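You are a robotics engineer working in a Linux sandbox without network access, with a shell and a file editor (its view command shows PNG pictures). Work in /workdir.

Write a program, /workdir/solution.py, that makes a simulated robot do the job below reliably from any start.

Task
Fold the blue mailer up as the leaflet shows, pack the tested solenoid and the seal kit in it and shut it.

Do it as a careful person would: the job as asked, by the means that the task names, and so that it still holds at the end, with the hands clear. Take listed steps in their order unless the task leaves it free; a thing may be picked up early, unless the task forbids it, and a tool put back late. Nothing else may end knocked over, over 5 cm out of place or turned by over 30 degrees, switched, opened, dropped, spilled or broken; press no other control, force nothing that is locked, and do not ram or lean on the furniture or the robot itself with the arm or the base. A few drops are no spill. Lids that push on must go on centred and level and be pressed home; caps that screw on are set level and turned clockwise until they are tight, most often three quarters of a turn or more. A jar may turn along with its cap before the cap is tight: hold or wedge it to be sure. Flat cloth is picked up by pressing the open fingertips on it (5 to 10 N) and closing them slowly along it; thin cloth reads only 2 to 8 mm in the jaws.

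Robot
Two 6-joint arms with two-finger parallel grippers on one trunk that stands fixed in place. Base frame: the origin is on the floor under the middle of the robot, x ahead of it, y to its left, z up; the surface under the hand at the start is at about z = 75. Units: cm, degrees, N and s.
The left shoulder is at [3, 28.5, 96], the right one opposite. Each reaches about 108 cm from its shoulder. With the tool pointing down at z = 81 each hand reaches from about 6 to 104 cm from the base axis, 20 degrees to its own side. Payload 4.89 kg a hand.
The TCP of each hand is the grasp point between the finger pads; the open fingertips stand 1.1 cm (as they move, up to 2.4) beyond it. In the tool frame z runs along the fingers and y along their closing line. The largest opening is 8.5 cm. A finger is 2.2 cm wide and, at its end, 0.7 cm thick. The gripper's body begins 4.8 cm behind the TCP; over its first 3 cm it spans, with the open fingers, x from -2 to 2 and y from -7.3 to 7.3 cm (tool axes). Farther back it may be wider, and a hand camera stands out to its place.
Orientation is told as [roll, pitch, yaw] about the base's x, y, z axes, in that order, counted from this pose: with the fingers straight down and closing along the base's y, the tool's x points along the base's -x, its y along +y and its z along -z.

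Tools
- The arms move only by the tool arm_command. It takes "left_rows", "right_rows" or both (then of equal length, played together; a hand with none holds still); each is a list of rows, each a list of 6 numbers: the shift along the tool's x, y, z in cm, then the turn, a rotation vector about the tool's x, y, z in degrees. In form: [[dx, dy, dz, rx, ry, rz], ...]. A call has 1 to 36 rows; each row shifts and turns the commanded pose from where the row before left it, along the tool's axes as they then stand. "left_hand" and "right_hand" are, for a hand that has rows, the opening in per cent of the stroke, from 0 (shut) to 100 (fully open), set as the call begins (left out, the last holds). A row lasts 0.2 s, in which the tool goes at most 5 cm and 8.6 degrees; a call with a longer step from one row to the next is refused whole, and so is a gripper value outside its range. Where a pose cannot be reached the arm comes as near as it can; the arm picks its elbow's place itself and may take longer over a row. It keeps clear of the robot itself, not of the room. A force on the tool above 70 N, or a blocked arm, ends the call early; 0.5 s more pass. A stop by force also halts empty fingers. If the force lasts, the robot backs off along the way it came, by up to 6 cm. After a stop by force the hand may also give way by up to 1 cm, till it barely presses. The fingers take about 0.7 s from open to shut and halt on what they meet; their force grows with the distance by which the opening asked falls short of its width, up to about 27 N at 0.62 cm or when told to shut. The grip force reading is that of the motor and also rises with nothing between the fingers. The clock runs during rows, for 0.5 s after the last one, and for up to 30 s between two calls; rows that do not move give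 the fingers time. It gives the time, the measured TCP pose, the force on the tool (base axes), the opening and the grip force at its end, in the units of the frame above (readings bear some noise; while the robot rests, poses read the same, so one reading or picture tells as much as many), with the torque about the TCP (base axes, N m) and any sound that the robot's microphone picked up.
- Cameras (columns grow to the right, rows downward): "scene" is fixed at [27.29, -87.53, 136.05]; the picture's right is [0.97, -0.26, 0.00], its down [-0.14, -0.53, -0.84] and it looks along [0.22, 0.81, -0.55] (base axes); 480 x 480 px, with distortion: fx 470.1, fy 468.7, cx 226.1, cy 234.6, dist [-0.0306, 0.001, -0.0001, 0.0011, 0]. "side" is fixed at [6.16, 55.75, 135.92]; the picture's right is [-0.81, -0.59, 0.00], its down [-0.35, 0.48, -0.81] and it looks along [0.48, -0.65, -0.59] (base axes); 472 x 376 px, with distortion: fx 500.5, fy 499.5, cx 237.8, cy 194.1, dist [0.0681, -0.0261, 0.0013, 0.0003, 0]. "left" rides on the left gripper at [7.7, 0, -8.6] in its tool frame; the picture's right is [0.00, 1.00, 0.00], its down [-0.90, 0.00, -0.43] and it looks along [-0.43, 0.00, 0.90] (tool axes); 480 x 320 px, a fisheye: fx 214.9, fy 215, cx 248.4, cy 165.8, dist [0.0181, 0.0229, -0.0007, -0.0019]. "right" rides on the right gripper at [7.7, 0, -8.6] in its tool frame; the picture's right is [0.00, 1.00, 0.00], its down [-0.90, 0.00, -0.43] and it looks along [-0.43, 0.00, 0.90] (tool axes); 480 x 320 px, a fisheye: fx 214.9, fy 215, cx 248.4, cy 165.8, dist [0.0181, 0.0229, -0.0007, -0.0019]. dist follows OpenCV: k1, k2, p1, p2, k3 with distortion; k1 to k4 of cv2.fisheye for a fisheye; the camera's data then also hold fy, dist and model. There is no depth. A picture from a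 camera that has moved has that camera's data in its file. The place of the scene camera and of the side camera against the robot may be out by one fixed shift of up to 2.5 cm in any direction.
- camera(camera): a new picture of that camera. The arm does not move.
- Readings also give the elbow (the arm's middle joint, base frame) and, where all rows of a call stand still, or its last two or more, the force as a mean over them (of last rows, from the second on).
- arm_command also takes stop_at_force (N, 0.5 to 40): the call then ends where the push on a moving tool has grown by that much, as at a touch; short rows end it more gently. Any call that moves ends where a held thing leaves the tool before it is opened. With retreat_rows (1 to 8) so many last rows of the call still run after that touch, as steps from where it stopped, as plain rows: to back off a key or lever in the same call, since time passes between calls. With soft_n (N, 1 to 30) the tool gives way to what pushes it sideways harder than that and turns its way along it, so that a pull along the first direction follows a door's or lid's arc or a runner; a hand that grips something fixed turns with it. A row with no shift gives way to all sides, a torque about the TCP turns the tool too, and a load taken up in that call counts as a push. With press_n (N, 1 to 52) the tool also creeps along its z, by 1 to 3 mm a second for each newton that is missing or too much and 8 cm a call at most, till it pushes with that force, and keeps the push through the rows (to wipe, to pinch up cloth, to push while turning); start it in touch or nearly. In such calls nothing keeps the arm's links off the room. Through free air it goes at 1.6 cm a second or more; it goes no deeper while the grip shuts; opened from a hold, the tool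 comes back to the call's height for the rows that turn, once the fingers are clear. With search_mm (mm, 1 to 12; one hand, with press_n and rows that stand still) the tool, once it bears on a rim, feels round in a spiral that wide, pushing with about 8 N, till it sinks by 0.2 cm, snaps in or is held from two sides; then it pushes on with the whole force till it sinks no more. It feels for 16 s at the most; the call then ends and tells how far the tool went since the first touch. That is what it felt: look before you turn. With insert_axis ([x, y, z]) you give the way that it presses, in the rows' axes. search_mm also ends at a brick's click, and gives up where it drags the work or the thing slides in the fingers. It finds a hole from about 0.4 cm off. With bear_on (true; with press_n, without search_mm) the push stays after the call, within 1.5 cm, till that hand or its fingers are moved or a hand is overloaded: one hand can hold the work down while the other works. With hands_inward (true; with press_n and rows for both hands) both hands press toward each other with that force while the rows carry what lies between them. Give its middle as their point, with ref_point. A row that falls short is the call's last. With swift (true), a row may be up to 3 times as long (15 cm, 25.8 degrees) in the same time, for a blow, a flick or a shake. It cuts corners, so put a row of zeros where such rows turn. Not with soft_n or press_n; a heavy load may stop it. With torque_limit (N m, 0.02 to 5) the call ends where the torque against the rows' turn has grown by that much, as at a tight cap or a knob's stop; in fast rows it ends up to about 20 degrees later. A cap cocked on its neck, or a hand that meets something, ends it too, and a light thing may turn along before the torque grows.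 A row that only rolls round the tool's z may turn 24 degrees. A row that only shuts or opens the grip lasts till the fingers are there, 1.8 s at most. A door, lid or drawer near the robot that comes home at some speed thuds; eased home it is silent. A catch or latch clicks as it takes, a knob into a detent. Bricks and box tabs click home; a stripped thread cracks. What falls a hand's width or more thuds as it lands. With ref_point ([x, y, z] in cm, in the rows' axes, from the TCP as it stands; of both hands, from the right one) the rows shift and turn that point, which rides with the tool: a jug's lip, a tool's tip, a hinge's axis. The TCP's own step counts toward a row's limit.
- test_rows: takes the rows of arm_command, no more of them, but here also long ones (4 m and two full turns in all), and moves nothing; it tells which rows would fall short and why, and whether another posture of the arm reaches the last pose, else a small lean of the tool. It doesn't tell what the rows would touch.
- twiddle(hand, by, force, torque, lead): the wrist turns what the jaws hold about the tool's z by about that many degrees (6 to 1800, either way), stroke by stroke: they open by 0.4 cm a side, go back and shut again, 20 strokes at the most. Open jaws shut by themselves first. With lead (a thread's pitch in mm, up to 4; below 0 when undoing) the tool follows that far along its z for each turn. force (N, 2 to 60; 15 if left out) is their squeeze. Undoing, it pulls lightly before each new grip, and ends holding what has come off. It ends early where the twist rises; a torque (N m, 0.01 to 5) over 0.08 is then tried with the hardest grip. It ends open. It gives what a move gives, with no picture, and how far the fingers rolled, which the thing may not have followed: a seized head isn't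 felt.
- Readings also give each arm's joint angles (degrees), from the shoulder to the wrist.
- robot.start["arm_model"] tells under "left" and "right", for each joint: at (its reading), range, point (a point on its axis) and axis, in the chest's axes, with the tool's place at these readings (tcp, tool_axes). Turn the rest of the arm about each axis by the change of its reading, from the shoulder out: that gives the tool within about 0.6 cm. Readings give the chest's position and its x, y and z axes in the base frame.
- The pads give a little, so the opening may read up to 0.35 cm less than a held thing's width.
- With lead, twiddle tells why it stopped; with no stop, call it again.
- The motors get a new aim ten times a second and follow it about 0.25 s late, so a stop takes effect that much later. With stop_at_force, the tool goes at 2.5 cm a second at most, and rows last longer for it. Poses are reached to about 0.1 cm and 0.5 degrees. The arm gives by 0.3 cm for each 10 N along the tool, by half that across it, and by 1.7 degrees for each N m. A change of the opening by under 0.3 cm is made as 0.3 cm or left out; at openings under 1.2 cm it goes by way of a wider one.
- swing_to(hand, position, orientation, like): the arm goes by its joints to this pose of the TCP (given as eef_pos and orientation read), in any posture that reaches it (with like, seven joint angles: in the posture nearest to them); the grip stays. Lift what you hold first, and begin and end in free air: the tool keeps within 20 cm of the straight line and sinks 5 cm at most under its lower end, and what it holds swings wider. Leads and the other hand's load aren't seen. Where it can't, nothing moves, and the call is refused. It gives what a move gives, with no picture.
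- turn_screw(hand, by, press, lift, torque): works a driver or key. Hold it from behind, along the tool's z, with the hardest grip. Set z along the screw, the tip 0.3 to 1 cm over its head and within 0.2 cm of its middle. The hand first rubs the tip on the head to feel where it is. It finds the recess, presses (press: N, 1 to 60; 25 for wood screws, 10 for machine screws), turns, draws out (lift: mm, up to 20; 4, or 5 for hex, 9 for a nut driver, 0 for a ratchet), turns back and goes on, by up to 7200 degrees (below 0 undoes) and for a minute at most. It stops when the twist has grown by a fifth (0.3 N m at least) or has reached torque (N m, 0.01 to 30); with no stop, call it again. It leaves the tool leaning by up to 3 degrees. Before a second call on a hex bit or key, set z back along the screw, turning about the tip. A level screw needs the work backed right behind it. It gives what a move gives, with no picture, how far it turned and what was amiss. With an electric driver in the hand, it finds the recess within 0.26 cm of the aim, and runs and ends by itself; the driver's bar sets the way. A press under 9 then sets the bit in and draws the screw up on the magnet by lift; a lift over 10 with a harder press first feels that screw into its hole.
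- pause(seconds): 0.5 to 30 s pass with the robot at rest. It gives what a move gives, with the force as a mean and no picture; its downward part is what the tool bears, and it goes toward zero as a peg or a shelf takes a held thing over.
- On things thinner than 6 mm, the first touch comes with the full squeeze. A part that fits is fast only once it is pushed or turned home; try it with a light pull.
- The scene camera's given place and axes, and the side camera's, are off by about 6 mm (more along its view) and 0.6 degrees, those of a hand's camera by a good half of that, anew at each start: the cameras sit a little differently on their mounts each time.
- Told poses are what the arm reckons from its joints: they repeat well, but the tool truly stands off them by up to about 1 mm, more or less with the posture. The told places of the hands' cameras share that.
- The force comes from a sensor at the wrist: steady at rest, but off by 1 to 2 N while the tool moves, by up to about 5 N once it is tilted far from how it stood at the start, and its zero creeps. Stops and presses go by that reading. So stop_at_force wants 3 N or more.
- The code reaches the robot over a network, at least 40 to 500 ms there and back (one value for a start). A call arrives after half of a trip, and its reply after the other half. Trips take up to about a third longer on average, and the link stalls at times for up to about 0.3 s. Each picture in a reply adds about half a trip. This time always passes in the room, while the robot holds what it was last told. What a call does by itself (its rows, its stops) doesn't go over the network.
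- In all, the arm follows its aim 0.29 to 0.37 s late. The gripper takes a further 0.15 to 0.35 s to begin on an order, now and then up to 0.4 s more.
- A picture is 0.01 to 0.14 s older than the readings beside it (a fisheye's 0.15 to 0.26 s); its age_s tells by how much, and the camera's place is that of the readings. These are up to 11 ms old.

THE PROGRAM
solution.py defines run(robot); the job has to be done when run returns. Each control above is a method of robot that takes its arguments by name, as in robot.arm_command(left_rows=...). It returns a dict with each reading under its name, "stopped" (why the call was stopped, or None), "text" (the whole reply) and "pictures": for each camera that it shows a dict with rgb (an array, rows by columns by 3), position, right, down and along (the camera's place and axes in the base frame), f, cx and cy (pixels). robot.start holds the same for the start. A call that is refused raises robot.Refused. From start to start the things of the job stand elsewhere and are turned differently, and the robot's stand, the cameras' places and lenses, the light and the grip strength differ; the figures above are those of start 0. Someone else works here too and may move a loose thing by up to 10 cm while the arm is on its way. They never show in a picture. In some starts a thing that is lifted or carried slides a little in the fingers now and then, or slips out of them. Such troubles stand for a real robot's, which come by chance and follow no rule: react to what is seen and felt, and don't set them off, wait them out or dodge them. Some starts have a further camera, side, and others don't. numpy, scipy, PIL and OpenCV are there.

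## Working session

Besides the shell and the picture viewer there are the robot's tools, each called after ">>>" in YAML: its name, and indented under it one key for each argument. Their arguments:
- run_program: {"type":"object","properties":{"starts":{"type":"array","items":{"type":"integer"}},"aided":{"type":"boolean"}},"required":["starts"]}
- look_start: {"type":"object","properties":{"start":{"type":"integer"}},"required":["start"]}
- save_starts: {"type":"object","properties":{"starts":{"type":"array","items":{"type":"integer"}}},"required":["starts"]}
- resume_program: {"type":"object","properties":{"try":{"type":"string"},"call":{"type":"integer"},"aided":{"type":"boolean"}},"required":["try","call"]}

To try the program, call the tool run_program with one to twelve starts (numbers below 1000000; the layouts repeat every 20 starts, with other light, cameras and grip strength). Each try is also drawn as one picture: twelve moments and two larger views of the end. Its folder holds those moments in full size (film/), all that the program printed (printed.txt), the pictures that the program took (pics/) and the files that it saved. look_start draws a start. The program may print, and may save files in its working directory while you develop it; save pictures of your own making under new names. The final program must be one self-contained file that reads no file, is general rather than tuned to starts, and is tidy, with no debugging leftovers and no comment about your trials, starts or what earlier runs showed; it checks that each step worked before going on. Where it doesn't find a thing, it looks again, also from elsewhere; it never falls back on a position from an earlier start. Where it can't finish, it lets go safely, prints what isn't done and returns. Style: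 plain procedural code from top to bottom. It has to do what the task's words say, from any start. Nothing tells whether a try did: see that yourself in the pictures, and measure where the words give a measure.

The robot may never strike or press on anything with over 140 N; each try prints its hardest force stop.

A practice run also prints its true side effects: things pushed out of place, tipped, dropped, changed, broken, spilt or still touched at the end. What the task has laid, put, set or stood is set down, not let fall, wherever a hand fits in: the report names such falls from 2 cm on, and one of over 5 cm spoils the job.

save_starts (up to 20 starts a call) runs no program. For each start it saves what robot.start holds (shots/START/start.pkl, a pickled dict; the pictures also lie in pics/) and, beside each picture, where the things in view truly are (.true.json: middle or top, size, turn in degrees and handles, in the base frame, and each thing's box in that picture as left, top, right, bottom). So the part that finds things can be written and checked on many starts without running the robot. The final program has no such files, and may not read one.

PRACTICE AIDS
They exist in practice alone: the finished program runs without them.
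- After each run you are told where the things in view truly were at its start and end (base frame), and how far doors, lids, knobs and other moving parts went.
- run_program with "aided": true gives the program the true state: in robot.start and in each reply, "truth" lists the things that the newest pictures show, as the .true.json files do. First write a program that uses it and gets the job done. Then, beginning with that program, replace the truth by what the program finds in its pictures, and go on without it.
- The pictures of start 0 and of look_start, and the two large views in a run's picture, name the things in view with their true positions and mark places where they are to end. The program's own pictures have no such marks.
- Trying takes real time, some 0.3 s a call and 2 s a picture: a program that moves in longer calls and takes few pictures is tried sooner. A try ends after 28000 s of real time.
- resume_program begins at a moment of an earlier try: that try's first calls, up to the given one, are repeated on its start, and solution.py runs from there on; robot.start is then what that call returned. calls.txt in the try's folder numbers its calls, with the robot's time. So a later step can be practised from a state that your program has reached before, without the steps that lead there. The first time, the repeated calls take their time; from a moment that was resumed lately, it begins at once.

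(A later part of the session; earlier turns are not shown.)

```bash
cd /workdir; python3 -c "
import json,glob,pickle,numpy as np, collections
P=collections.defaultdict(list)
keys=set()
for i in range(20):
    T={}
    for f in glob.glob(f'shots/{i}/pics/*.true.json'):
        d=json.load(open(f)); keys|=set(d)
        for t in d['things']: T[t['name']]=t
    m=T['blue mailer']; a=np.radians(m['yaw']); R=np.array([[np.cos(a),-np.sin(a),0],[np.sin(a),np.cos(a),0],[0,0,1]]); c=np.array(m['centre']); c[2]=75
    for n,t in T.items():
        if 'pivot' in t and 'mailer' in n:
            P[n].append(np.r_[R.T@(t['centre']-c),R.T@(t['pivot']-c),R.T@t['axis'], R.T@(t['handles'][0]-c) if 'handles' in t else [0,0,0], t['shut_open'],t['now']])
        if n=='blue mailer inside': P[n].append(np.r_[R.T@(t['top']-c)])
np.set_printoptions(precision=2,suppress=True,linewidth=200)
for n in sorted(P): print(n.ljust(32),len(P[n]),np.mean(P[n],0))
print(keys)
print(json.load(open('shots/3/pics/000_scene.true.json')))
"
```

```text
blue mailer back wall            8 [-0.02  8.91  0.1  -0.02  5.67  0.1   1.    0.    0.    0.    0.    0.   90.    0.    0.  ]
blue mailer front wall           10 [-0.01 -8.87  0.1  -0.01 -5.65  0.1  -1.   -0.    0.    0.    0.    0.   90.    0.    0.  ]
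blue mailer inside               20 [-0.01  0.39  0.3 ]
blue mailer left back ear        15 [-11.53   8.75   0.1   -9.01   8.97   0.1   -0.     1.     0.   -13.46   8.36   0.1   90.     0.     0.  ]
blue mailer left front ear       12 [-11.49  -8.77   0.1   -8.99  -8.98   0.1   -0.     1.     0.   -13.43  -8.39   0.1   90.     0.     0.  ]
blue mailer left inner wall      16 [-19.72  -0.03   0.1  -16.52  -0.03   0.1   -0.     1.     0.   -22.14  -0.04   0.1   90.     0.     0.  ]
blue mailer left lid wing        12 [-10.64  17.65   0.1   -8.25  17.47   0.1   -0.     1.     0.   -13.02  18.76   0.1   90.     0.     0.  ]
blue mailer left outer wall      15 [-12.61  -0.     0.1   -9.33  -0.01   0.1   -0.     1.     0.     0.     0.     0.    90.     0.     0.  ]
blue mailer left wall top        14 [-16.18  -0.02   0.1  -15.82  -0.02   0.1   -0.     1.     0.     0.     0.     0.    90.     0.     0.  ]
blue mailer lid                  7 [-0.02 17.64  0.1  -0.02 12.15  0.1   1.    0.    0.    0.    0.    0.   90.    0.    0.  ]
blue mailer right back ear       13 [11.48  8.78  0.1   8.98  8.98  0.1   0.   -1.    0.   13.43  8.37  0.1  90.    0.    0.  ]
blue mailer right front ear      9 [11.5  -8.76  0.1   9.   -8.98  0.1   0.   -1.    0.   13.45 -8.35  0.1  90.    0.    0.  ]
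blue mailer right inner wall     13 [19.72  0.01  0.1  16.5   0.03  0.1   0.   -1.    0.   22.14  0.03  0.1  90.    0.    0.  ]
blue mailer right lid wing       12 [10.62 17.65  0.1   8.2  17.49  0.1   0.   -1.    0.   13.   18.77  0.1  90.    0.    0.  ]
blue mailer right outer wall     9 [12.58  0.    0.1   9.33  0.01  0.1  -0.   -1.    0.    0.    0.    0.   90.    0.    0.  ]
blue mailer right wall top       11 [16.17  0.02  0.1  15.83  0.02  0.1   0.   -1.    0.    0.    0.    0.   90.    0.    0.  ]
blue mailer tuck flap            8 [ 0.02 26.03  0.1   0.   23.11  0.1   1.    0.    0.    0.03 28.13  0.1  90.    0.    0.  ]
{'time_s', 'things'}
{'time_s': 0.0, 'things': [{'name': 'blue mailer', 'centre': [65.9, 3.9, 75.1], 'size': [18.6, 11.3, 0.3], 'yaw': -140.0, 'tilt': 0, 'foot_top_z': [75.0, 75.3], 'box': [104, 239, 198, 289]}, {'name': 'tested solenoid', 'centre': [52.8, 23.9, 76.2], 'size': [2.4, 6.6, 2.4], 'yaw': -43.0, 'tilt': 0, 'foot_top_z': [75.0, 77.4], 'box': [110, 364, 150, 385]}, {'name': 'blue mailer inside', 'top': [66.1, 3.6, 75.3], 'size': [14.2, 8.6], 'yaw': -140.0}, {'name': 'seal kit', 'centre': [53.2, -21.0, 75.9], 'size': [7.5, 4.8, 1.8], 'yaw': 94.0, 'tilt': 0, 'foot_top_z': [75.0, 76.8], 'box': [255, 197, 292, 234]}, {'name': 'blue mailer right lid wing', 'centre': [68.9, -16.5, 75.1], 'handles': [[67.8, -18.9, 75.1]], 'moves': 'turns', 'axis': [-0.64, 0.77, 0.0], 'pivot': [70.7, -14.8, 75.1], 'now': 0.0, 'shut_open': [90.0, 0.0], 'box': [193, 180, 218, 215]}, {'name': 'blue mailer left front ear', 'centre': [69.1, 18.0, 75.1], 'handles': [[70.9, 18.9, 75.1]], 'moves': 'turns', 'axis': [0.64, -0.77, 0.0], 'pivot': [67.1, 16.5, 75.1], 'now': -0.0, 'shut_open': [90.0, 0.0], 'box': [76, 290, 105, 317]}, {'name': 'red spool', 'centre': [63.5,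 -40.1, 77.6], 'size': [1.3, 1.3, 4.5], 'yaw': -90.0, 'tilt': 0, 'foot_top_z': [75.4, 79.9], 'box': [281, 132, 288, 145]}, {'name': 'blue mailer tuck flap', 'centre': [82.4, -16.2, 75.1], 'handles': [[83.8, -17.8, 75.1]], 'moves': 'turns', 'axis': [-0.77, -0.64, 0.0], 'pivot': [80.6, -13.9, 75.1], 'now': -0.0, 'shut_open': [90.0, 0.0], 'box': [125, 159, 192, 179]}, {'name': 'blue mailer right back ear', 'centre': [62.6, -10.2, 75.1], 'handles': [[60.8, -11.1, 75.1]], 'moves': 'turns', 'axis': [-0.64, 0.77, 0.0], 'pivot': [64.6, -8.7, 75.1], 'now': 0.0, 'shut_open': [90.0, 0.0], 'box': [197, 216, 222, 239]}, {'name': 'blue mailer lid', 'centre': [77.1, -9.7, 75.1], 'moves': 'turns', 'axis': [-0.77, -0.64, 0.0], 'pivot': [73.6, -5.5, 75.1], 'now': -0.0, 'shut_open': [90.0, 0.0], 'box': [118, 178, 194, 217]}, {'name': 'gold spool', 'centre': [63.5, -44.7, 77.5], 'size': [1.4, 1.4, 4.3], 'yaw': -90.0, 'tilt': 0, 'foot_top_z': [75.4, 79.7], 'box': [291, 121, 299, 134]}, {'name': 'blue spring', 'centre': [56.0, -40.1, 76.7], 'size': [1.7, 1.7, 2.6], 'yaw': -90.0, 'tilt': 0, 'foot_top_z': [75.4, 78.0], 'box': [307, 151, 315, 162]}, {'name': 'blue mailer front wall', 'centre': [60.2, 10.7, 75.1], 'moves': 'turns', 'axis': [0.77, 0.64, 0.0], 'pivot': [62.3, 8.3, 75.1], 'now': 0.0, 'shut_open': [90.0, 0.0], 'box': [102, 285, 198, 318]}, {'name': 'blue mailer left wall top', 'centre': [78.3, 14.2, 75.1], 'moves': 'turns', 'axis': [0.64, -0.77, 0.0], 'pivot': [78.1, 14.0, 75.1], 'now': 0.0, 'shut_open': [90.0, 0.0], 'box': [68, 243, 78, 289]}, {'name': 'blue mailer left inner wall', 'centre': [81.1, 16.5, 75.1], 'handles': [[82.9, 18.0, 75.1]], 'moves': 'turns', 'axis': [0.64, -0.77, 0.0], 'pivot': [78.6, 14.4, 75.1], 'now': 0.0, 'shut_open': [90.0, 0.0], 'box': [44, 243, 76, 289]},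 {'name': 'blue mailer left outer wall', 'centre': [75.6, 11.9, 75.1], 'moves': 'turns', 'axis': [0.64, -0.77, 0.0], 'pivot': [73.0, 9.8, 75.1], 'now': -0.0, 'shut_open': [90.0, 0.0], 'box': [71, 241, 109, 291]}]}
```

>>> look_start:
  start: 2

```text
t: 0.0
left_eef_pos: [58.65, 36.36, 99.37]
left_orientation: [0.0, 0.0, 0.0]
left_wrist_force: [0.0, 0.0, 0.0]
left_moment: [0.0, 0.0, 0.0]
left_grip_width: 8.53
left_finger_force: 0.0
left_joint angles: [-8.6, 6.6, 0.0, 105.3, 111.9, 90.0, -8.6]
left_elbow: [10.9, 42.0, 138.2]
right_eef_pos: [62.75, -28.13, 98.26]
right_orientation: [0.0, -0.1, 0.0]
right_wrist_force: [0.0, 0.0, 0.0]
right_moment: [0.0, 0.0, 0.0]
right_grip_width: 8.53
right_finger_force: 0.1
right_joint angles: [0.5, 14.3, 0.0, 97.7, 112.1, 90.0, 0.5]
right_elbow: [16.49, -41.2, 137.19]
chest position: [0.02, -0.01, 96.01]
chest axes: [[1.0, 0.0, 0.0], [0.0, 1.0, 0.0], [0.0, 0.0, 1.0]]
pictures: runs/002_start2/pics/000_scene.png, runs/002_start2/pics/000_right.png, runs/002_start2/pics/000_left.png, runs/002_start2/pics/000_side.png
```

```bash
cd /workdir; ls runs/002_start2 runs/002_start2/pics; python3 -c "
import cv2, numpy as np
ims=[cv2.imread(f'shots/{i}/pics/000_scene.png') for i in (7,8)]
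a=cv2.resize(ims[0][180:460,260:480],None,fx=4,fy=4,interpolation=cv2.INTER_CUBIC)
b=cv2.resize(ims[1][40:320,210:470],None,fx=4,fy=4,interpolation=cv2.INTER_CUBIC)
cv2.imwrite('v/a.png',np.hstack([a,b]))
"
```

```text
runs/002_start2:
pics

runs/002_start2/pics:
000_left.json
000_left.png
000_right.json
000_right.png
000_scene.json
000_scene.png
000_side.json
000_side.png
```

View /workdir/v/a.png

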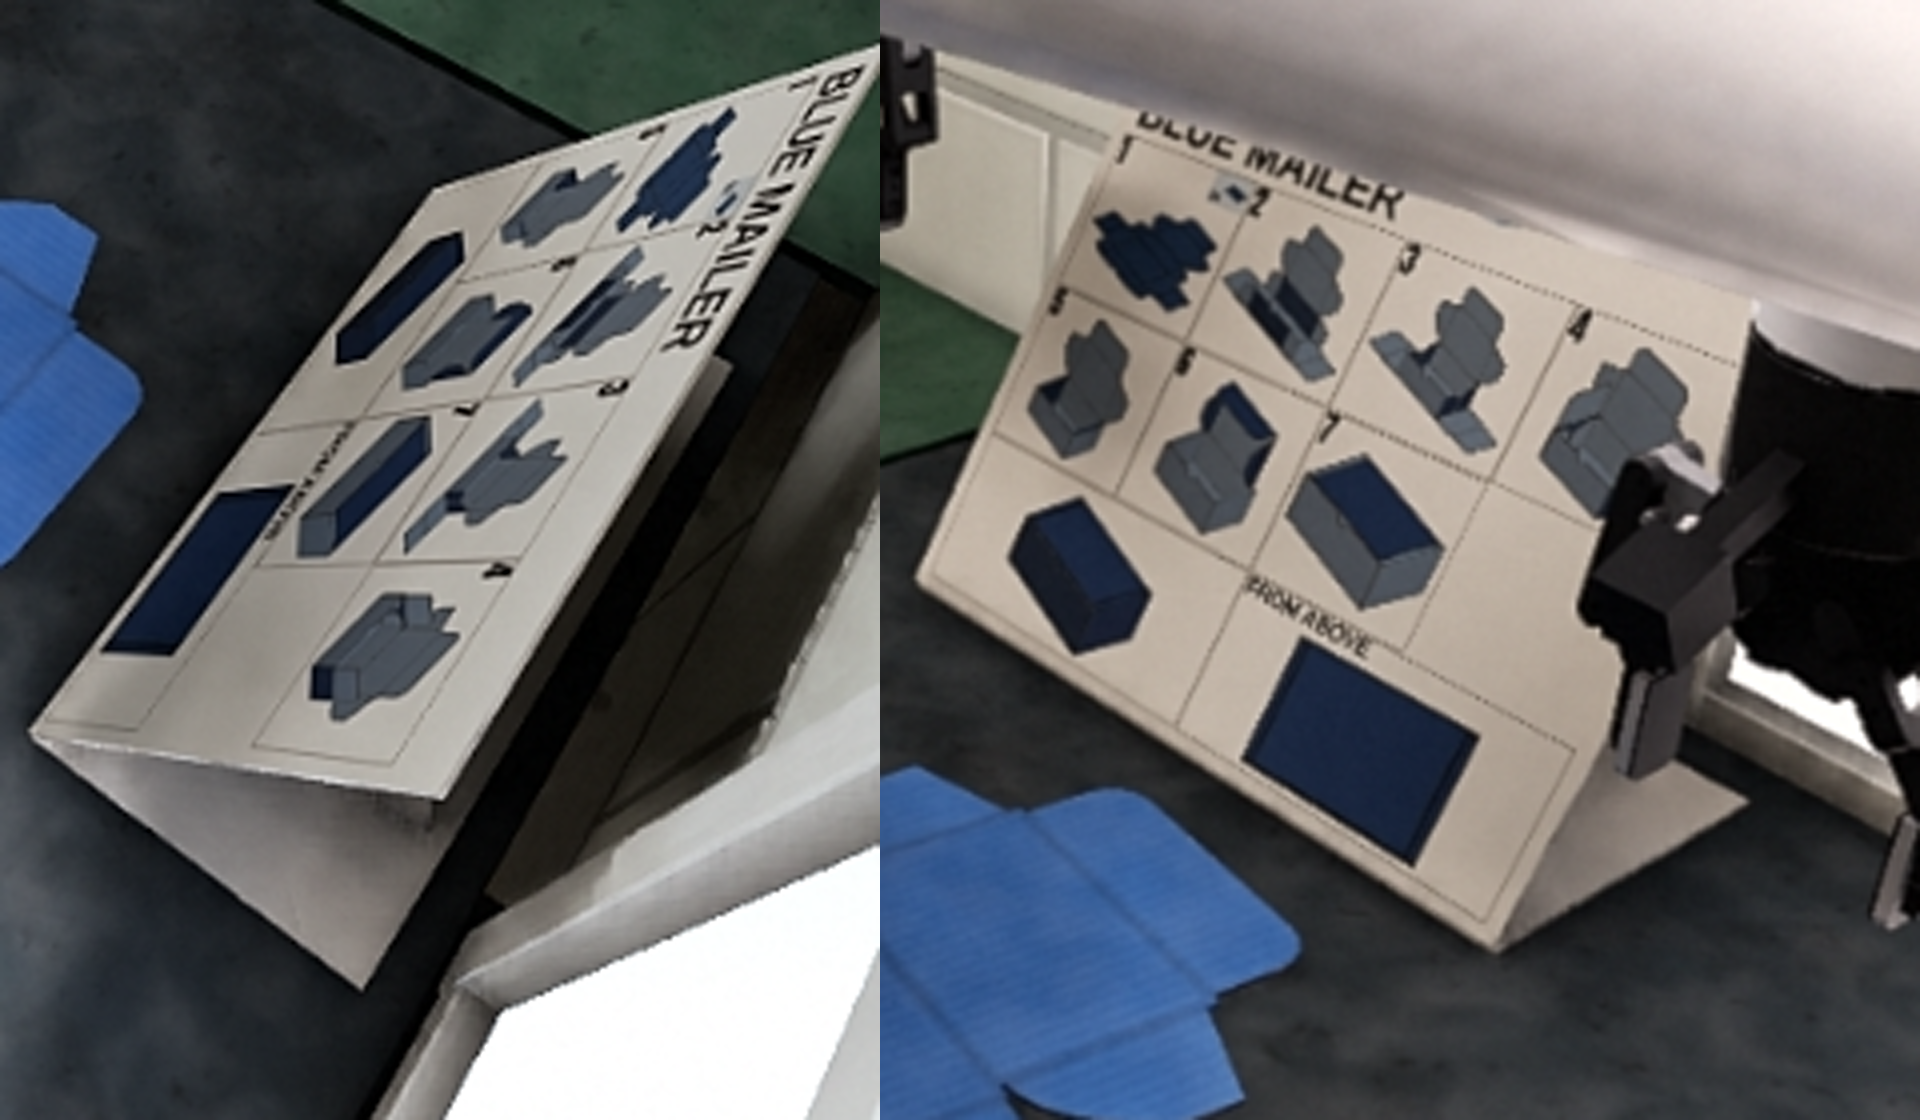

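View /workdir/v/lefts.png

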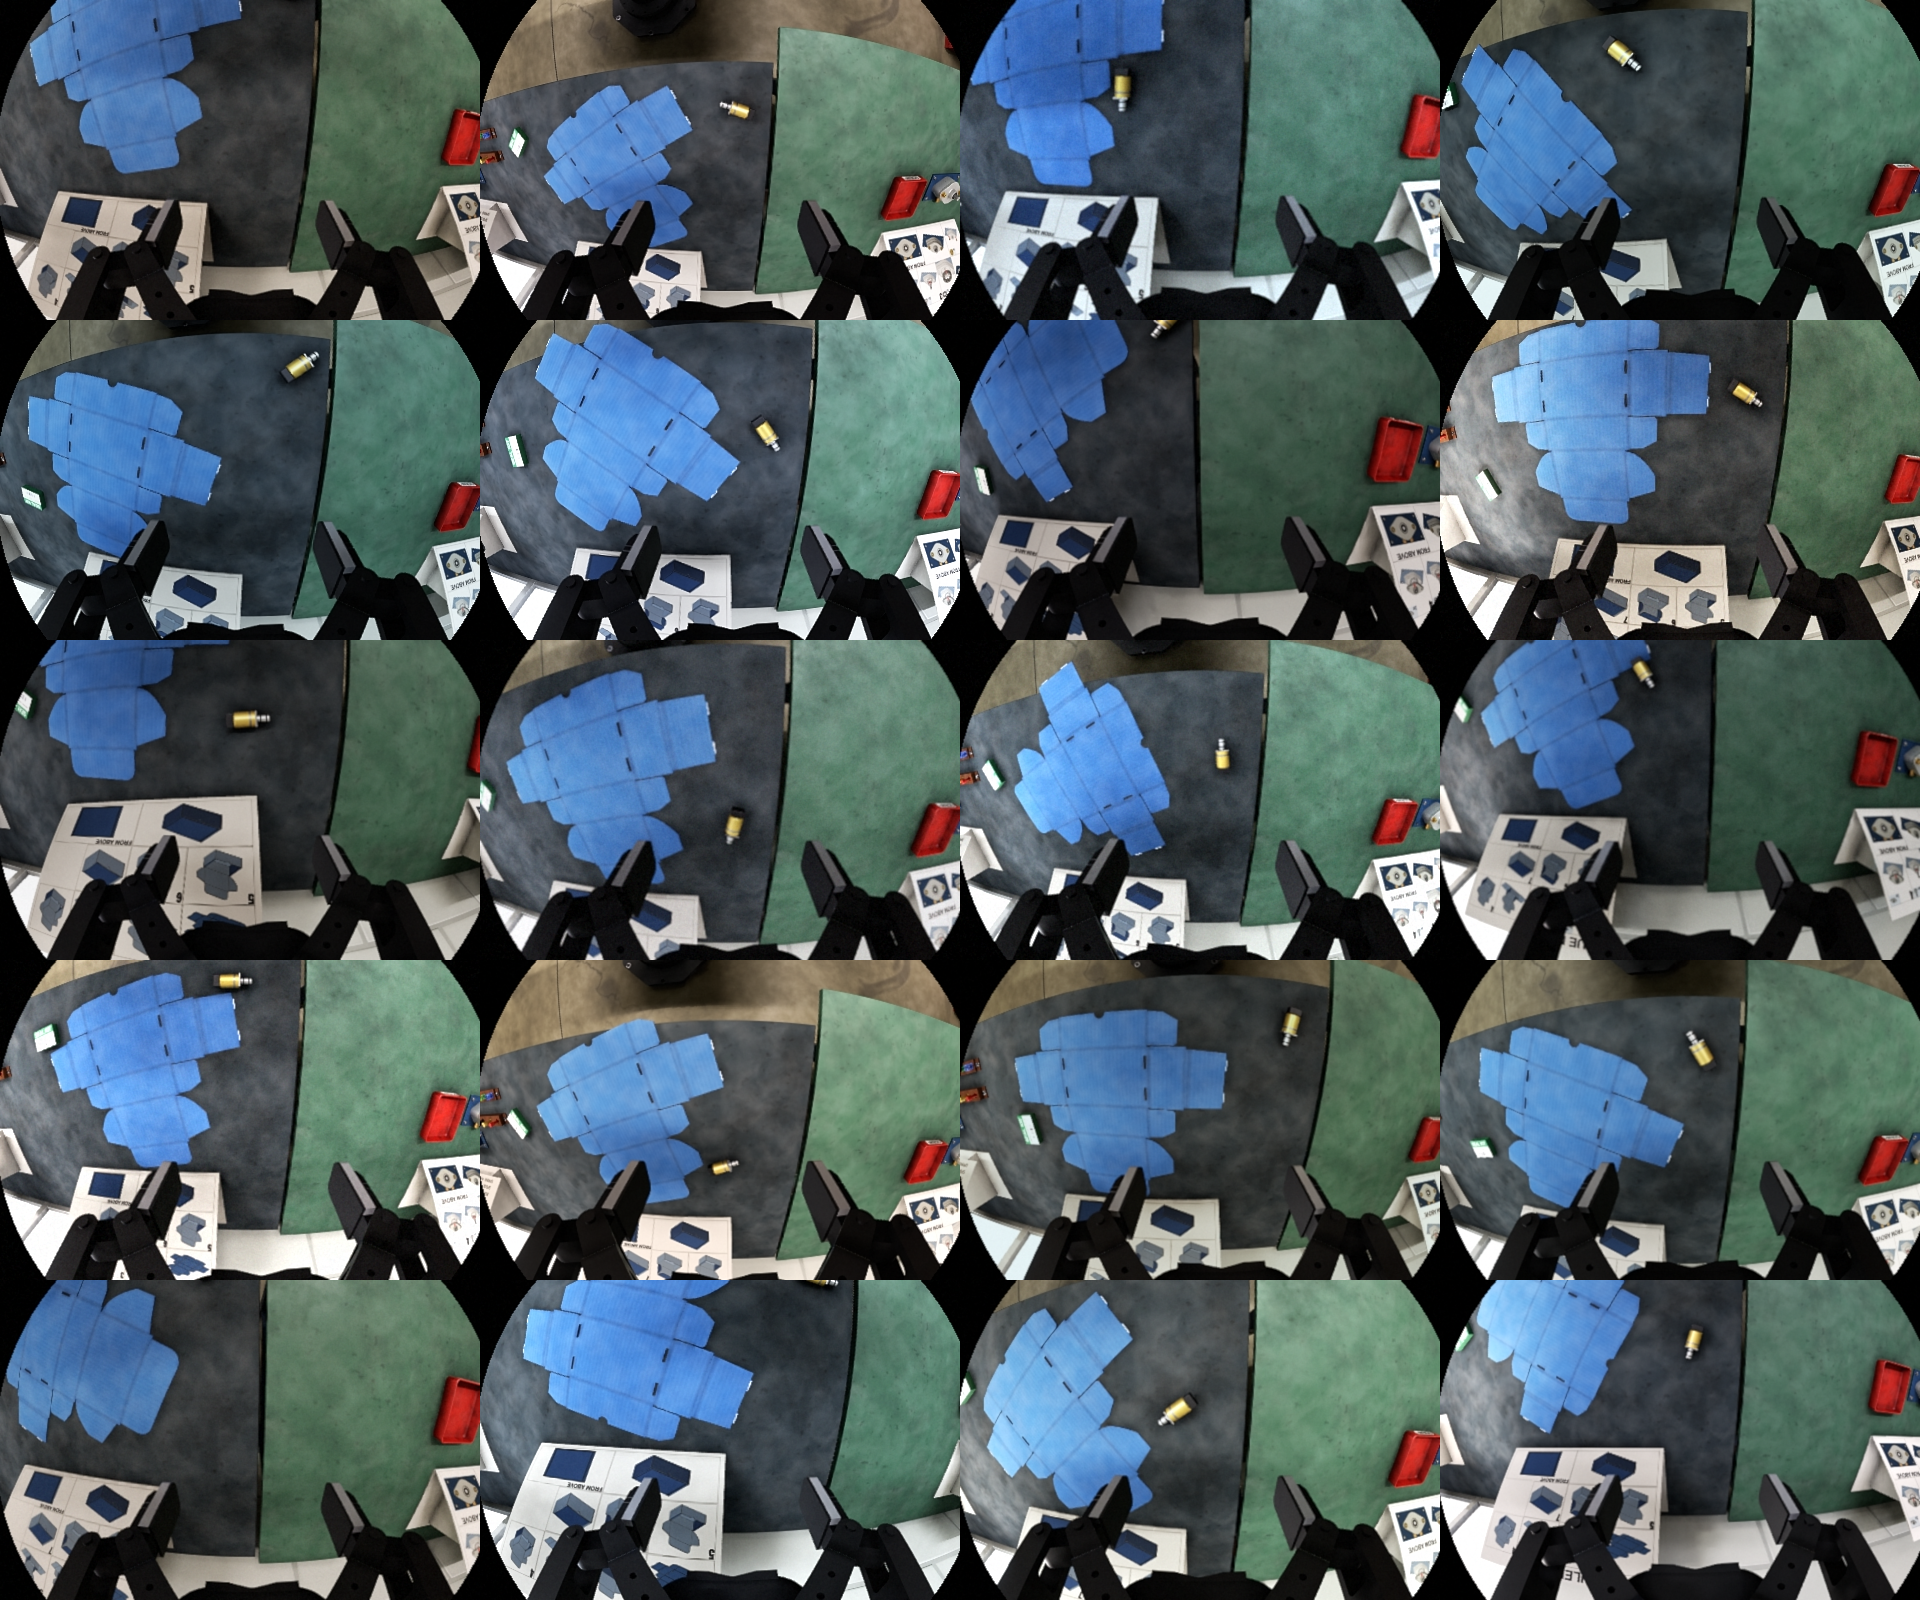

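```bash
cd /workdir; mkdir -p dev; cat > dev/tools.py <<'EOF'
import json, glob, pickle, numpy as np, cv2
def loadpic(path):
    d=json.load(open(path[:-4]+'.json'))
    for k in ('position','right','down','along','dist'): d[k]=np.array(d[k],float)
    d['rgb']=cv2.imread(path)[:,:,::-1].copy()
    return d
def project(pic,P):
    P=np.asarray(P,float); sh=P.shape[:-1]; P=P.reshape(-1,3)-pic['position']
    x,y,z=P@pic['right'],P@pic['down'],P@pic['along']
    k=pic['dist']
    if pic['model']=='fisheye':
        r=np.hypot(x,y)+1e-9; th=np.arctan2(r,z); t2=th*th
        td=th*(1+t2*(k[0]+t2*(k[1]+t2*(k[2]+t2*k[3]))))
        u,v=td*x/r,td*y/r
    else:
        z=np.maximum(z,1e-3); a,b=x/z,y/z; r2=a*a+b*b; g=1+r2*(k[0]+r2*(k[1]+r2*k[4]))
        u=a*g+2*k[2]*a*b+k[3]*(r2+2*a*a); v=b*g+k[2]*(r2+2*b*b)+2*k[3]*a*b
    return np.stack([pic['f']*u+pic['cx'],pic['fy']*v+pic['cy']],-1).reshape(*sh,2)
def rays(pic,uv):
    uv=np.asarray(uv,float).reshape(-1,1,2)
    K=np.array([[pic['f'],0,pic['cx']],[0,pic['fy'],pic['cy']],[0,0,1]])
    n=(cv2.fisheye.undistortPoints(uv,K,pic['dist']) if pic['model']=='fisheye' else cv2.undistortPoints(uv,K,pic['dist'])).reshape(-1,2)
    d=n[:,:1]*pic['right']+n[:,1:]*pic['down']+pic['along']
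    return d/np.linalg.norm(d,axis=1,keepdims=True)
def onplane(pic,uv,z):
    d=rays(pic,uv); return pic['position']+d*((z-pic['position'][2])/d[:,2:])
def truth(i):
    T={}
    for f in glob.glob(f'/workdir/shots/{i}/pics/*.true.json'):
        for t in json.load(open(f))['things']: T[t['name']]=t
    return T
def start(i): return pickle.load(open(f'/workdir/shots/{i}/start.pkl','rb'))
def ortho(pic,x0,x1,y0,y1,res,z=75):
    X,Y=np.meshgrid(np.arange(x1,x0,-res),np.arange(y1,y0,-res),indexing='ij')
    uv=project(pic,np.stack([X,Y,X*0+z],-1)).astype(np.float32)
    return cv2.remap(pic['rgb'],uv[...,0],uv[...,1],cv2.INTER_CUBIC)
def tile(ims,n,w=None,h=None):
    if w: ims=[cv2.resize(i,(w,h),interpolation=cv2.INTER_AREA if i.shape[1]>w else cv2.INTER_CUBIC) for i in ims]
    ims=list(ims)
    while len(ims)%n: ims.append(ims[0]*0)
    return np.vstack([np.hstack(ims[i:i+n]) for i in range(0,len(ims),n)])
def save(p,im): cv2.imwrite(p,np.ascontiguousarray(im[:,:,::-1]))
EOF
cd dev; python3 -c "
from tools import *
ims=[]
for i in range(20):
    s=start(i)
    L=ortho(s['pictures']['left'],20,110,-70,60,0.3); R=ortho(s['pictures']['right'],20,110,-70,60,0.3)
    m=truth(i)['blue mailer']['centre'][1]
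    im=L.copy(); j=int((60-m)/0.3); im[:,j:]=R[:,j:]
    im=np.ascontiguousarray(im)
    for x in range(30,110,10): cv2.line(im,(0,int((110-x)/.3)),(8,int((110-x)/.3)),(255,255,0)); cv2.putText(im,str(x),(10,int((110-x)/.3)),0,.35,(255,255,0))
    for y in range(-60,60,20): cv2.putText(im,str(y),(int((60-y)/.3),295),0,.35,(255,255,0))
    cv2.putText(im,str(i),(380,20),0,.7,(255,0,0),2)
    ims.append(im)
save('../v/a.png',tile(ims,4))
"
```

```text
(no output)
```

View /workdir/v/a.png

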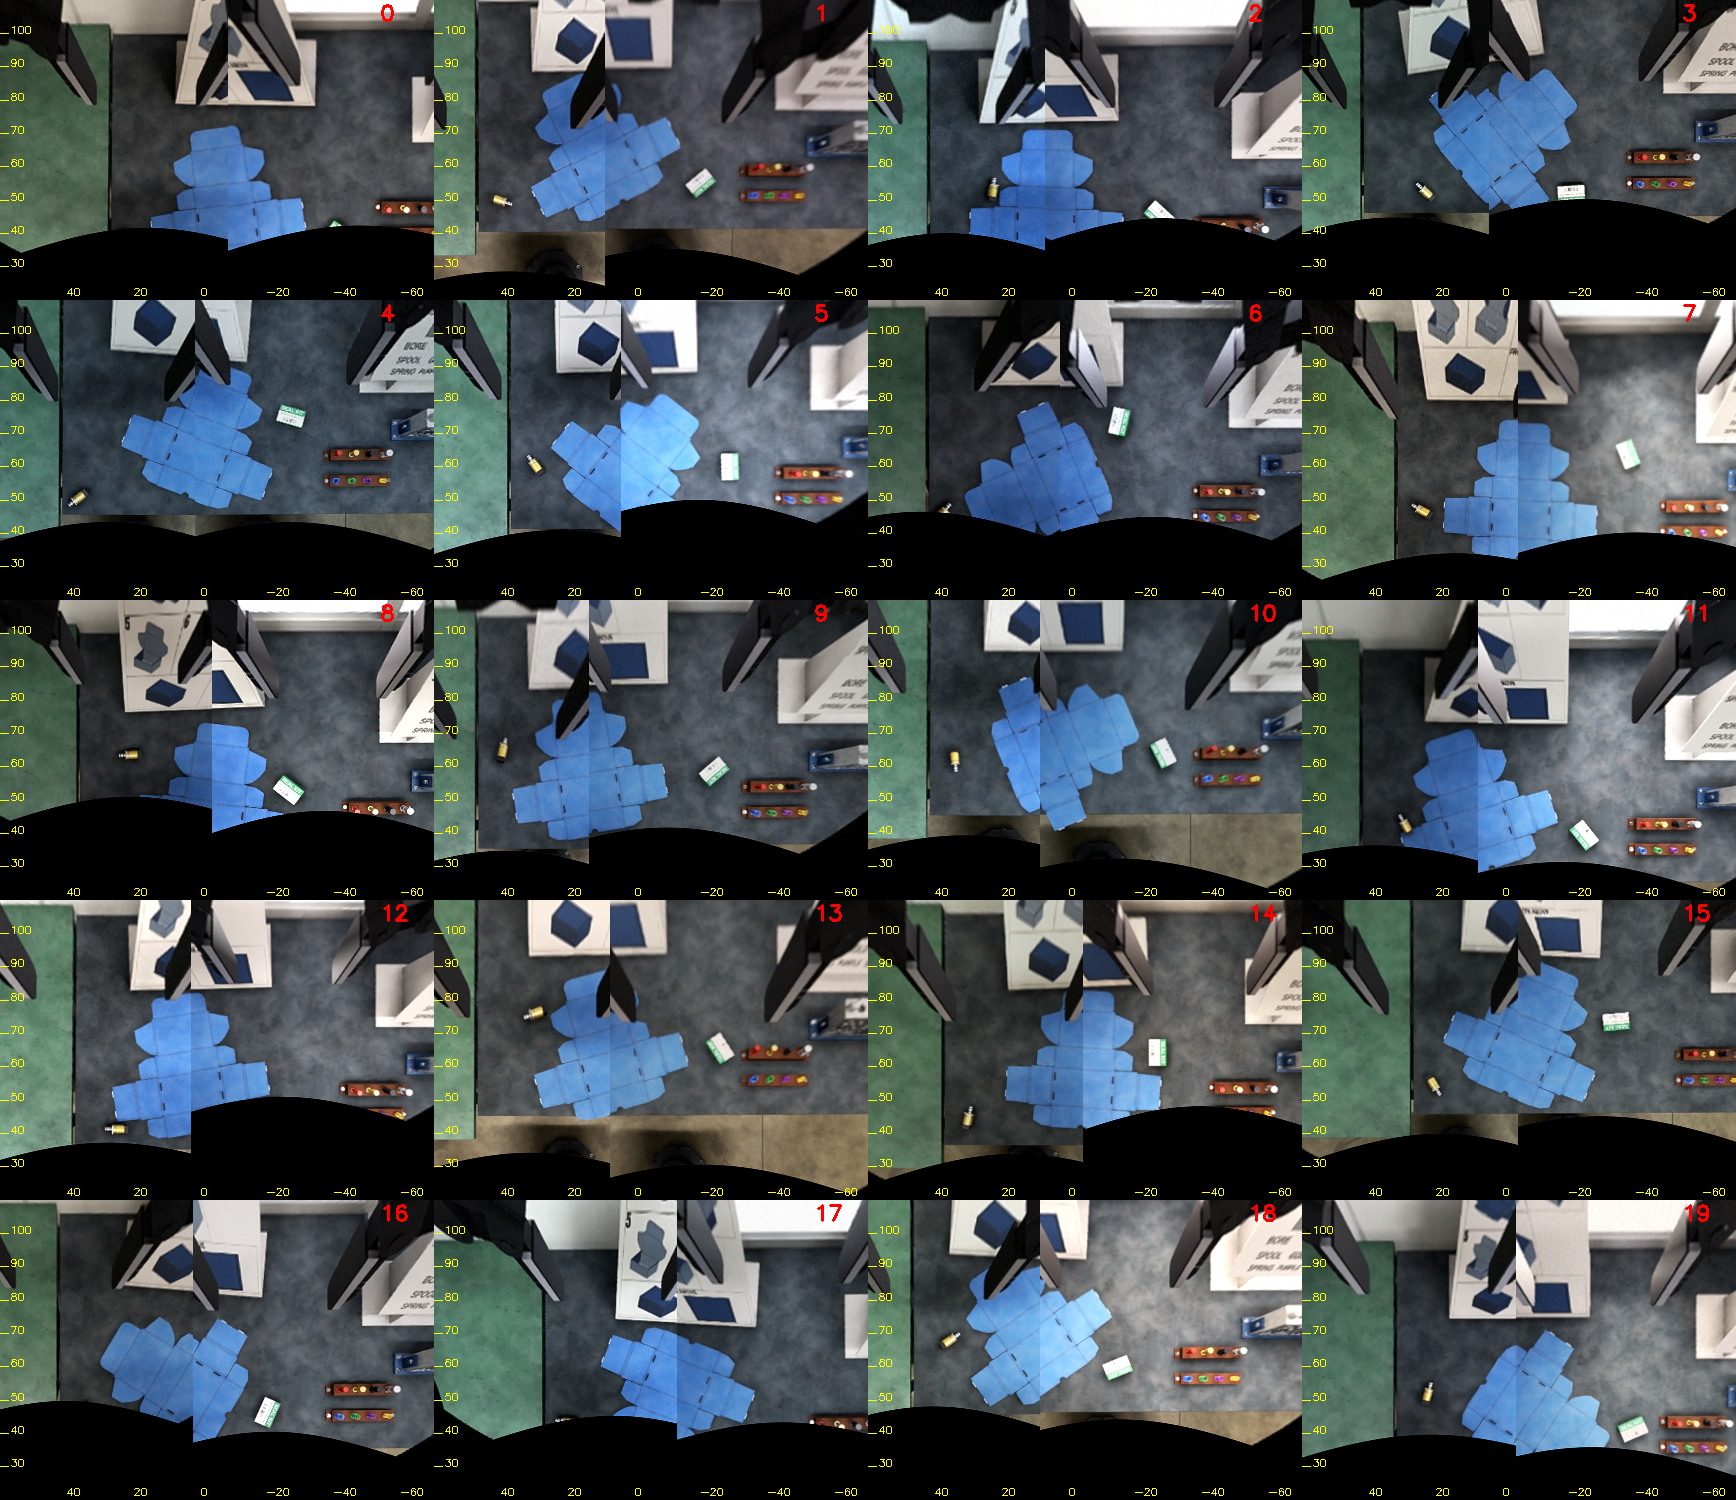

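```bash
cd /workdir; cat > dev/lib.py <<'EOF'
import numpy as np
import cv2
from scipy.spatial.transform import Rotation as Rot

DOWN = np.diag([-1.0, 1.0, -1.0])
S = {}

def rot(axis, deg):
    axis = np.asarray(axis, float)
    return Rot.from_rotvec(axis / np.linalg.norm(axis) * np.radians(deg)).as_matrix()

def read_pose(reply, hand):
    R = Rot.from_euler('xyz', reply[hand + '_orientation'], degrees=True).as_matrix() @ DOWN
    return np.array(reply[hand + '_eef_pos'], float), R

def rows_between(a, b, n):
    (p0, R0), (p1, R1) = a, b
    w = Rot.from_matrix(R0.T @ R1).as_rotvec()
    out = []
    for i in range(n):
        R = R0 @ Rot.from_rotvec(w * i / n).as_matrix()
        out.append([*(R.T @ (p1 - p0) / n), *np.degrees(w / n)])
    return out

def steps_for(a, b, step, turn):
    ang = np.degrees(Rot.from_matrix(a[1].T @ b[1]).magnitude())
    return max(1, int(np.ceil(max(np.linalg.norm(b[0] - a[0]) / step, ang / turn) - 1e-6)))

def goto(robot, hand, p, R, step=4.0, turn=8.0, **kw):
    a = read_pose(S['last'], hand)
    b = (np.array(p, float), R)
    rows = rows_between(a, b, steps_for(a, b, step, turn))
    for i in range(0, len(rows), 36):
        S['last'] = robot.arm_command(**{hand + '_rows': [[float(v) for v in r] for r in rows[i:i + 36]]}, **kw)
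    return S['last']
EOF
cat > dev/x1.py <<'EOF'
def run(robot):
    S['last']=robot.start
    print([m for m in dir(robot) if not m.startswith('_')])
    # leaflet
    R=rot([0,1,0],-25)@DOWN
    r=goto(robot,'left',[72,8,103],R); print(r['text']); print(r.keys()); print(r['pictures'].keys())
    robot.camera(camera='left')
    r=goto(robot,'left',[80,4,96],R); robot.camera(camera='left')
    r=goto(robot,'left',[80,-4,96],R); robot.camera(camera='left')
    r=goto(robot,'left',[80,-12,96],R); robot.camera(camera='left')
    r=goto(robot,'left',[76,-4,100],R)
    R=rot([0,1,0],25.5)@DOWN
    r=goto(robot,'left',[52,-7,105],R); print(r['text']); r=robot.camera(camera='left'); print(r.keys(), r['text'])
    for x,y in [(42,-8),(42,6),(42,-22),(58,-6)]:
        r=goto(robot,'left',[x+3.2,y,84],R); robot.camera(camera='left')
    r=goto(robot,'left',[50,10,100],DOWN); print(r['text'])
EOF
cat dev/lib.py dev/x1.py > solution.py
```

```text
(no output)
```

>>> run_program:
  starts: [0]
  aided: true

```text
start 0: the program ran to its end; ended at 22 s after 20 calls; force stops 0; side effects: none; picture: runs/003_start0/film.png
truly, at the start (base frame, cm): blue mailer middle [42.8, -8.4, 75.1], turned -82.0 degrees; tested solenoid middle [38.9, 21.1, 76.2], turned 161.0 degrees; blue mailer inside top [43.2, -8.4, 75.3], turned -82.0 degrees; seal kit middle [40.5, -40.0, 75.9], turned -38.0 degrees; blue mailer left lid wing middle [58.8, 4.6, 75.1], turned to 0.0 degrees (shut 90.0, open 0.0); blue mailer left back ear middle [49.8, 4.2, 75.1], turned to 0.0 degrees (shut 90.0, open 0.0); red spool middle [48.5, -55.1, 77.6], turned -90.0 degrees; gold spool middle [48.5, -59.7, 77.5], turned -90.0 degrees; blue mailer left inner wall middle [40.0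, 11.1, 75.1], turned to 0.0 degrees (shut 90.0, open 0.0); blue mailer lid middle [60.3, -5.9, 75.1], turned to -0.0 degrees (shut 90.0, open 0.0); blue mailer tuck flap middle [68.6, -4.7, 75.1], turned to -0.0 degrees (shut 90.0, open 0.0); blue mailer left wall top middle [40.5, 7.6, 75.1], turned to 0.0 degrees (shut 90.0, open 0.0); black spool middle [48.5, -64.3, 77.4], turned -90.0 degrees; blue mailer left outer wall middle [41.0, 4.0, 75.1], turned to -0.0 degrees (shut 90.0, open 0.0); blue mailer back wall middle [51.6, -7.2, 75.1], turned to -0.0 degrees (shut 90.0, open 0.0); blue spring middle [41.0, -55.1, 76.7], turned -90.0 degrees
truly, at the end (base frame, cm): blue mailer middle [42.8, -8.4, 75.1], turned -82.0 degrees; tested solenoid middle [38.9, 21.1, 76.2], turned 161.0 degrees; blue mailer inside top [43.2, -8.4, 75.3], turned -82.0 degrees; seal kit middle [40.5, -40.0, 75.9], turned -38.0 degrees; blue mailer left back ear middle [49.8, 4.2, 75.1], turned to 0.0 degrees (shut 90.0, open 0.0); blue mailer left wall top middle [40.5, 7.6, 75.1], turned to 0.0 degrees (shut 90.0, open 0.0); blue mailer left inner wall middle [40.0, 11.1, 75.1], turned to 0.0 degrees (shut 90.0, open 0.0); blue mailer left lid wing middle [58.8, 4.6, 75.1], turned to 0.0 degrees (shut 90.0, open 0.0); blue mailer left outer wall middle [41.0, 4.0, 75.1], turned to -0.0 degrees (shut 90.0, open 0.0); blue mailer back wall middle [51.6, -7.2, 75.1], turned to -0.0 degrees (shut 90.0, open 0.0); blue mailer lid middle [60.3, -5.9, 75.1], turned to -0.0 degrees (shut 90.0, open 0.0); blue mailer left front ear middle [32.5, 1.7, 75.1], turned to -0.0 degrees (shut 90.0, open 0.0); red spool middle [48.5, -55.1, 77.6], turned -90.0 degrees; gold spool middle [48.5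, -59.7, 77.5], turned -90.0 degrees; blue mailer tuck flap middle [68.6, -4.7, 75.1], turned to -0.0 degrees (shut 90.0, open 0.0); blue mailer front wall middle [34.0, -9.7, 75.1], turned to 0.0 degrees (shut 90.0, open 0.0)
truly, parts that move: blue mailer left lid wing turns from 90 (shut) to 0 (open) degrees: 0 at the start, 0 to 0 on the way, 0 at the end; blue mailer left back ear turns from 90 (shut) to 0 (open) degrees: 0 at the start, 0 to 0 on the way, 0 at the end; blue mailer left inner wall turns from 90 (shut) to 0 (open) degrees: 0 at the start, 0 to 0 on the way, 0 at the end; blue mailer lid turns from 90 (shut) to 0 (open) degrees: -0 at the start, -0 to -0 on the way, -0 at the end; blue mailer tuck flap turns from 90 (shut) to 0 (open) degrees: -0 at the start, -0 to -0 on the way, -0 at the end; blue mailer left wall top turns from 90 (shut) to 0 (open) degrees: 0 at the start, 0 to 0 on the way, 0 at the end; blue mailer left outer wall turns from 90 (shut) to 0 (open) degrees: -0 at the start, -0 to -0 on the way, -0 at the end; blue mailer back wall turns from 90 (shut) to 0 (open) degrees: -0 at the start, -0 to -0 on the way, -0 at the end
 134.5]
right_eef_pos: [62.96, -47.79, 105.59]
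right_orientation: [0.0, 0.0, 0.0]
right_wrist_force: [0.3, 0.2, 0.4]
right_moment: [-0.01, 0.04, 0.01]
right_grip_width: 8.52
right_finger_force: 0.0
right_joint angles: [-19.3, 9.9, 0.0, 92.0, 101.9, 90.0, -19.3]
right_elbow: [13.11, -43.8, 137.88]
left joints allow a turn about the tool's z of: [190.0, -150.0]
chest position: [-0.01, -0.02, 96.01]
chest axes: [[1.0, -0.0001, 0.0], [0.0001, 1.0, 0.0001], [0.0, -0.0001, 1.0]]
dict_keys(['stopped', 'text', 't', 'left_eef_pos', 'left_orientation', 'left_wrist_force', 'left_moment', 'left_grip_width', 'left_finger_force', 'left_joint angles', 'left_elbow', 'right_eef_pos', 'right_orientation', 'right_wrist_force', 'right_moment', 'right_grip_width', 'right_finger_force', 'right_joint angles', 'right_elbow', "left joints allow a turn about the tool's z of", 'chest position', 'chest axes', 'truth', 'pictures'])
dict_keys([])
t: 10.1
left_eef_pos: [52.03, -7.0, 105.06]
left_orientation: [0.0, 25.4, 0.2]
left_wrist_force: [0.2, 1.0, 1.1]
left_moment: [-0.1, -0.03, 0.06]
left_grip_width: 8.52
left_finger_force: 0.1
left_joint angles: [30.6, 36.1, 0.0, 53.4, 67.2, 77.3, 28.4]
left_elbow: [27.21, 28.6, 130.29]
right_eef_pos: [62.95, -47.8, 105.6]
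right_orientation: [0.0, 0.0, 0.0]
right_wrist_force: [0.1, 0.5, -0.7]
right_moment: [-0.07, 0.02, -0.01]
right_grip_width: 8.52
right_finger_force: 0.1
right_joint angles: [-19.3, 9.9, 0.0, 92.0, 101.9, 90.0, -19.3]
right_elbow: [13.11, -43.8, 137.88]
left joints allow a turn about the tool's z of: [200.0, -140.0]
chest position: [-0.01, -0.01, 96.01]
chest axes: [[1.0, 0.0, 0.0], [0.0, 1.0, 0.0], [0.0, 0.0, 1.0]]
dict_keys(['stopped', 'text', 'taken', 'truth', 'pictures']) taken
t: 21.7
left_eef_pos: [50.0, 10.0, 99.98]
left_orientation: [-0.1, -0.1, -0.2]
left_wrist_force: [0.2, 0.0, 0.1]
left_moment: [0.01, 0.03, -0.01]
left_grip_width: 8.52
left_finger_force: 0.1
left_joint angles: [21.7, 8.1, 0.0, 102.7, 111.0, 89.9, 21.6]
left_elbow: [11.29, 39.09, 138.1]
right_eef_pos: [62.97, -47.74, 105.6]
right_orientation: [0.0, 0.0, 0.0]
right_wrist_force: [-0.5, 0.5, -0.2]
right_moment: [-0.07, -0.07, -0.01]
right_grip_width: 8.52
right_finger_force: 0.0
right_joint angles: [-19.3, 9.9, 0.0, 92.0, 101.8, 90.0, -19.3]
right_elbow: [13.09, -43.68, 137.91]
left joints allow a turn about the tool's z of: [190.0, -150.0]
chest position: [-0.02, -0.0, 96.01]
chest axes: [[1.0, 0.0001, 0.0], [-0.0001, 1.0, -0.0001], [0.0, 0.0001, 1.0]]
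```

```bash
cd /workdir; ls -R runs/003_start0 | head -80; cat runs/003_start0/calls.txt; cd dev; python3 -c "
from tools import *
fs=sorted(glob.glob('../runs/003_start0/pics/*left.png'))
print(fs)
ims=[cv2.imread(f)[::-1,::-1,::-1] for f in fs]
save('../v/a.png',tile(ims[1:5] if len(ims)>9 else ims[:4],2,960,640))
save('../v/b.png',tile(ims[-5:-1],2,960,640))
"
```

```text
runs/003_start0:
calls.txt
film
film.png
pics
printed.txt
solution.py

runs/003_start0/film:
00_0s.png
01_0s.png
02_6s.png
03_6s.png
04_6s.png
05_12s.png
06_12s.png
07_19s.png
08_19s.png
09_19s.png
10_22s.png
11_22s.png

runs/003_start0/pics:
000_left.json
000_left.png
000_right.json
000_right.png
000_scene.json
000_scene.png
000_side.json
000_side.png
002_left.json
002_left.png
004_left.json
004_left.png
006_left.json
006_left.png
009_left.json
009_left.png
012_left.json
012_left.png
015_left.json
015_left.png
017_left.json
017_left.png
019_left.json
019_left.png
022_left.json
022_left.png
1 1.6 s arm_command
2 1.7 s camera
3 3.2 s arm_command
4 3.3 s camera
5 4.6 s arm_command
6 4.8 s camera
7 6.2 s arm_command
8 6.4 s camera
9 7.9 s arm_command
10 10.1 s arm_command
11 10.2 s camera
12 12.3 s arm_command
13 12.5 s camera
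14 14.2 s arm_command
15 14.3 s camera
16 17.0 s arm_command
17 17.2 s camera
18 19.2 s arm_command
19 19.4 s camera
20 21.7 s arm_command
['../runs/003_start0/pics/000_left.png', '../runs/003_start0/pics/002_left.png', '../runs/003_start0/pics/004_left.png', '../runs/003_start0/pics/006_left.png', '../runs/003_start0/pics/009_left.png', '../runs/003_start0/pics/012_left.png', '../runs/003_start0/pics/015_left.png', '../runs/003_start0/pics/017_left.png', '../runs/003_start0/pics/019_left.png', '../runs/003_start0/pics/022_left.png']
```

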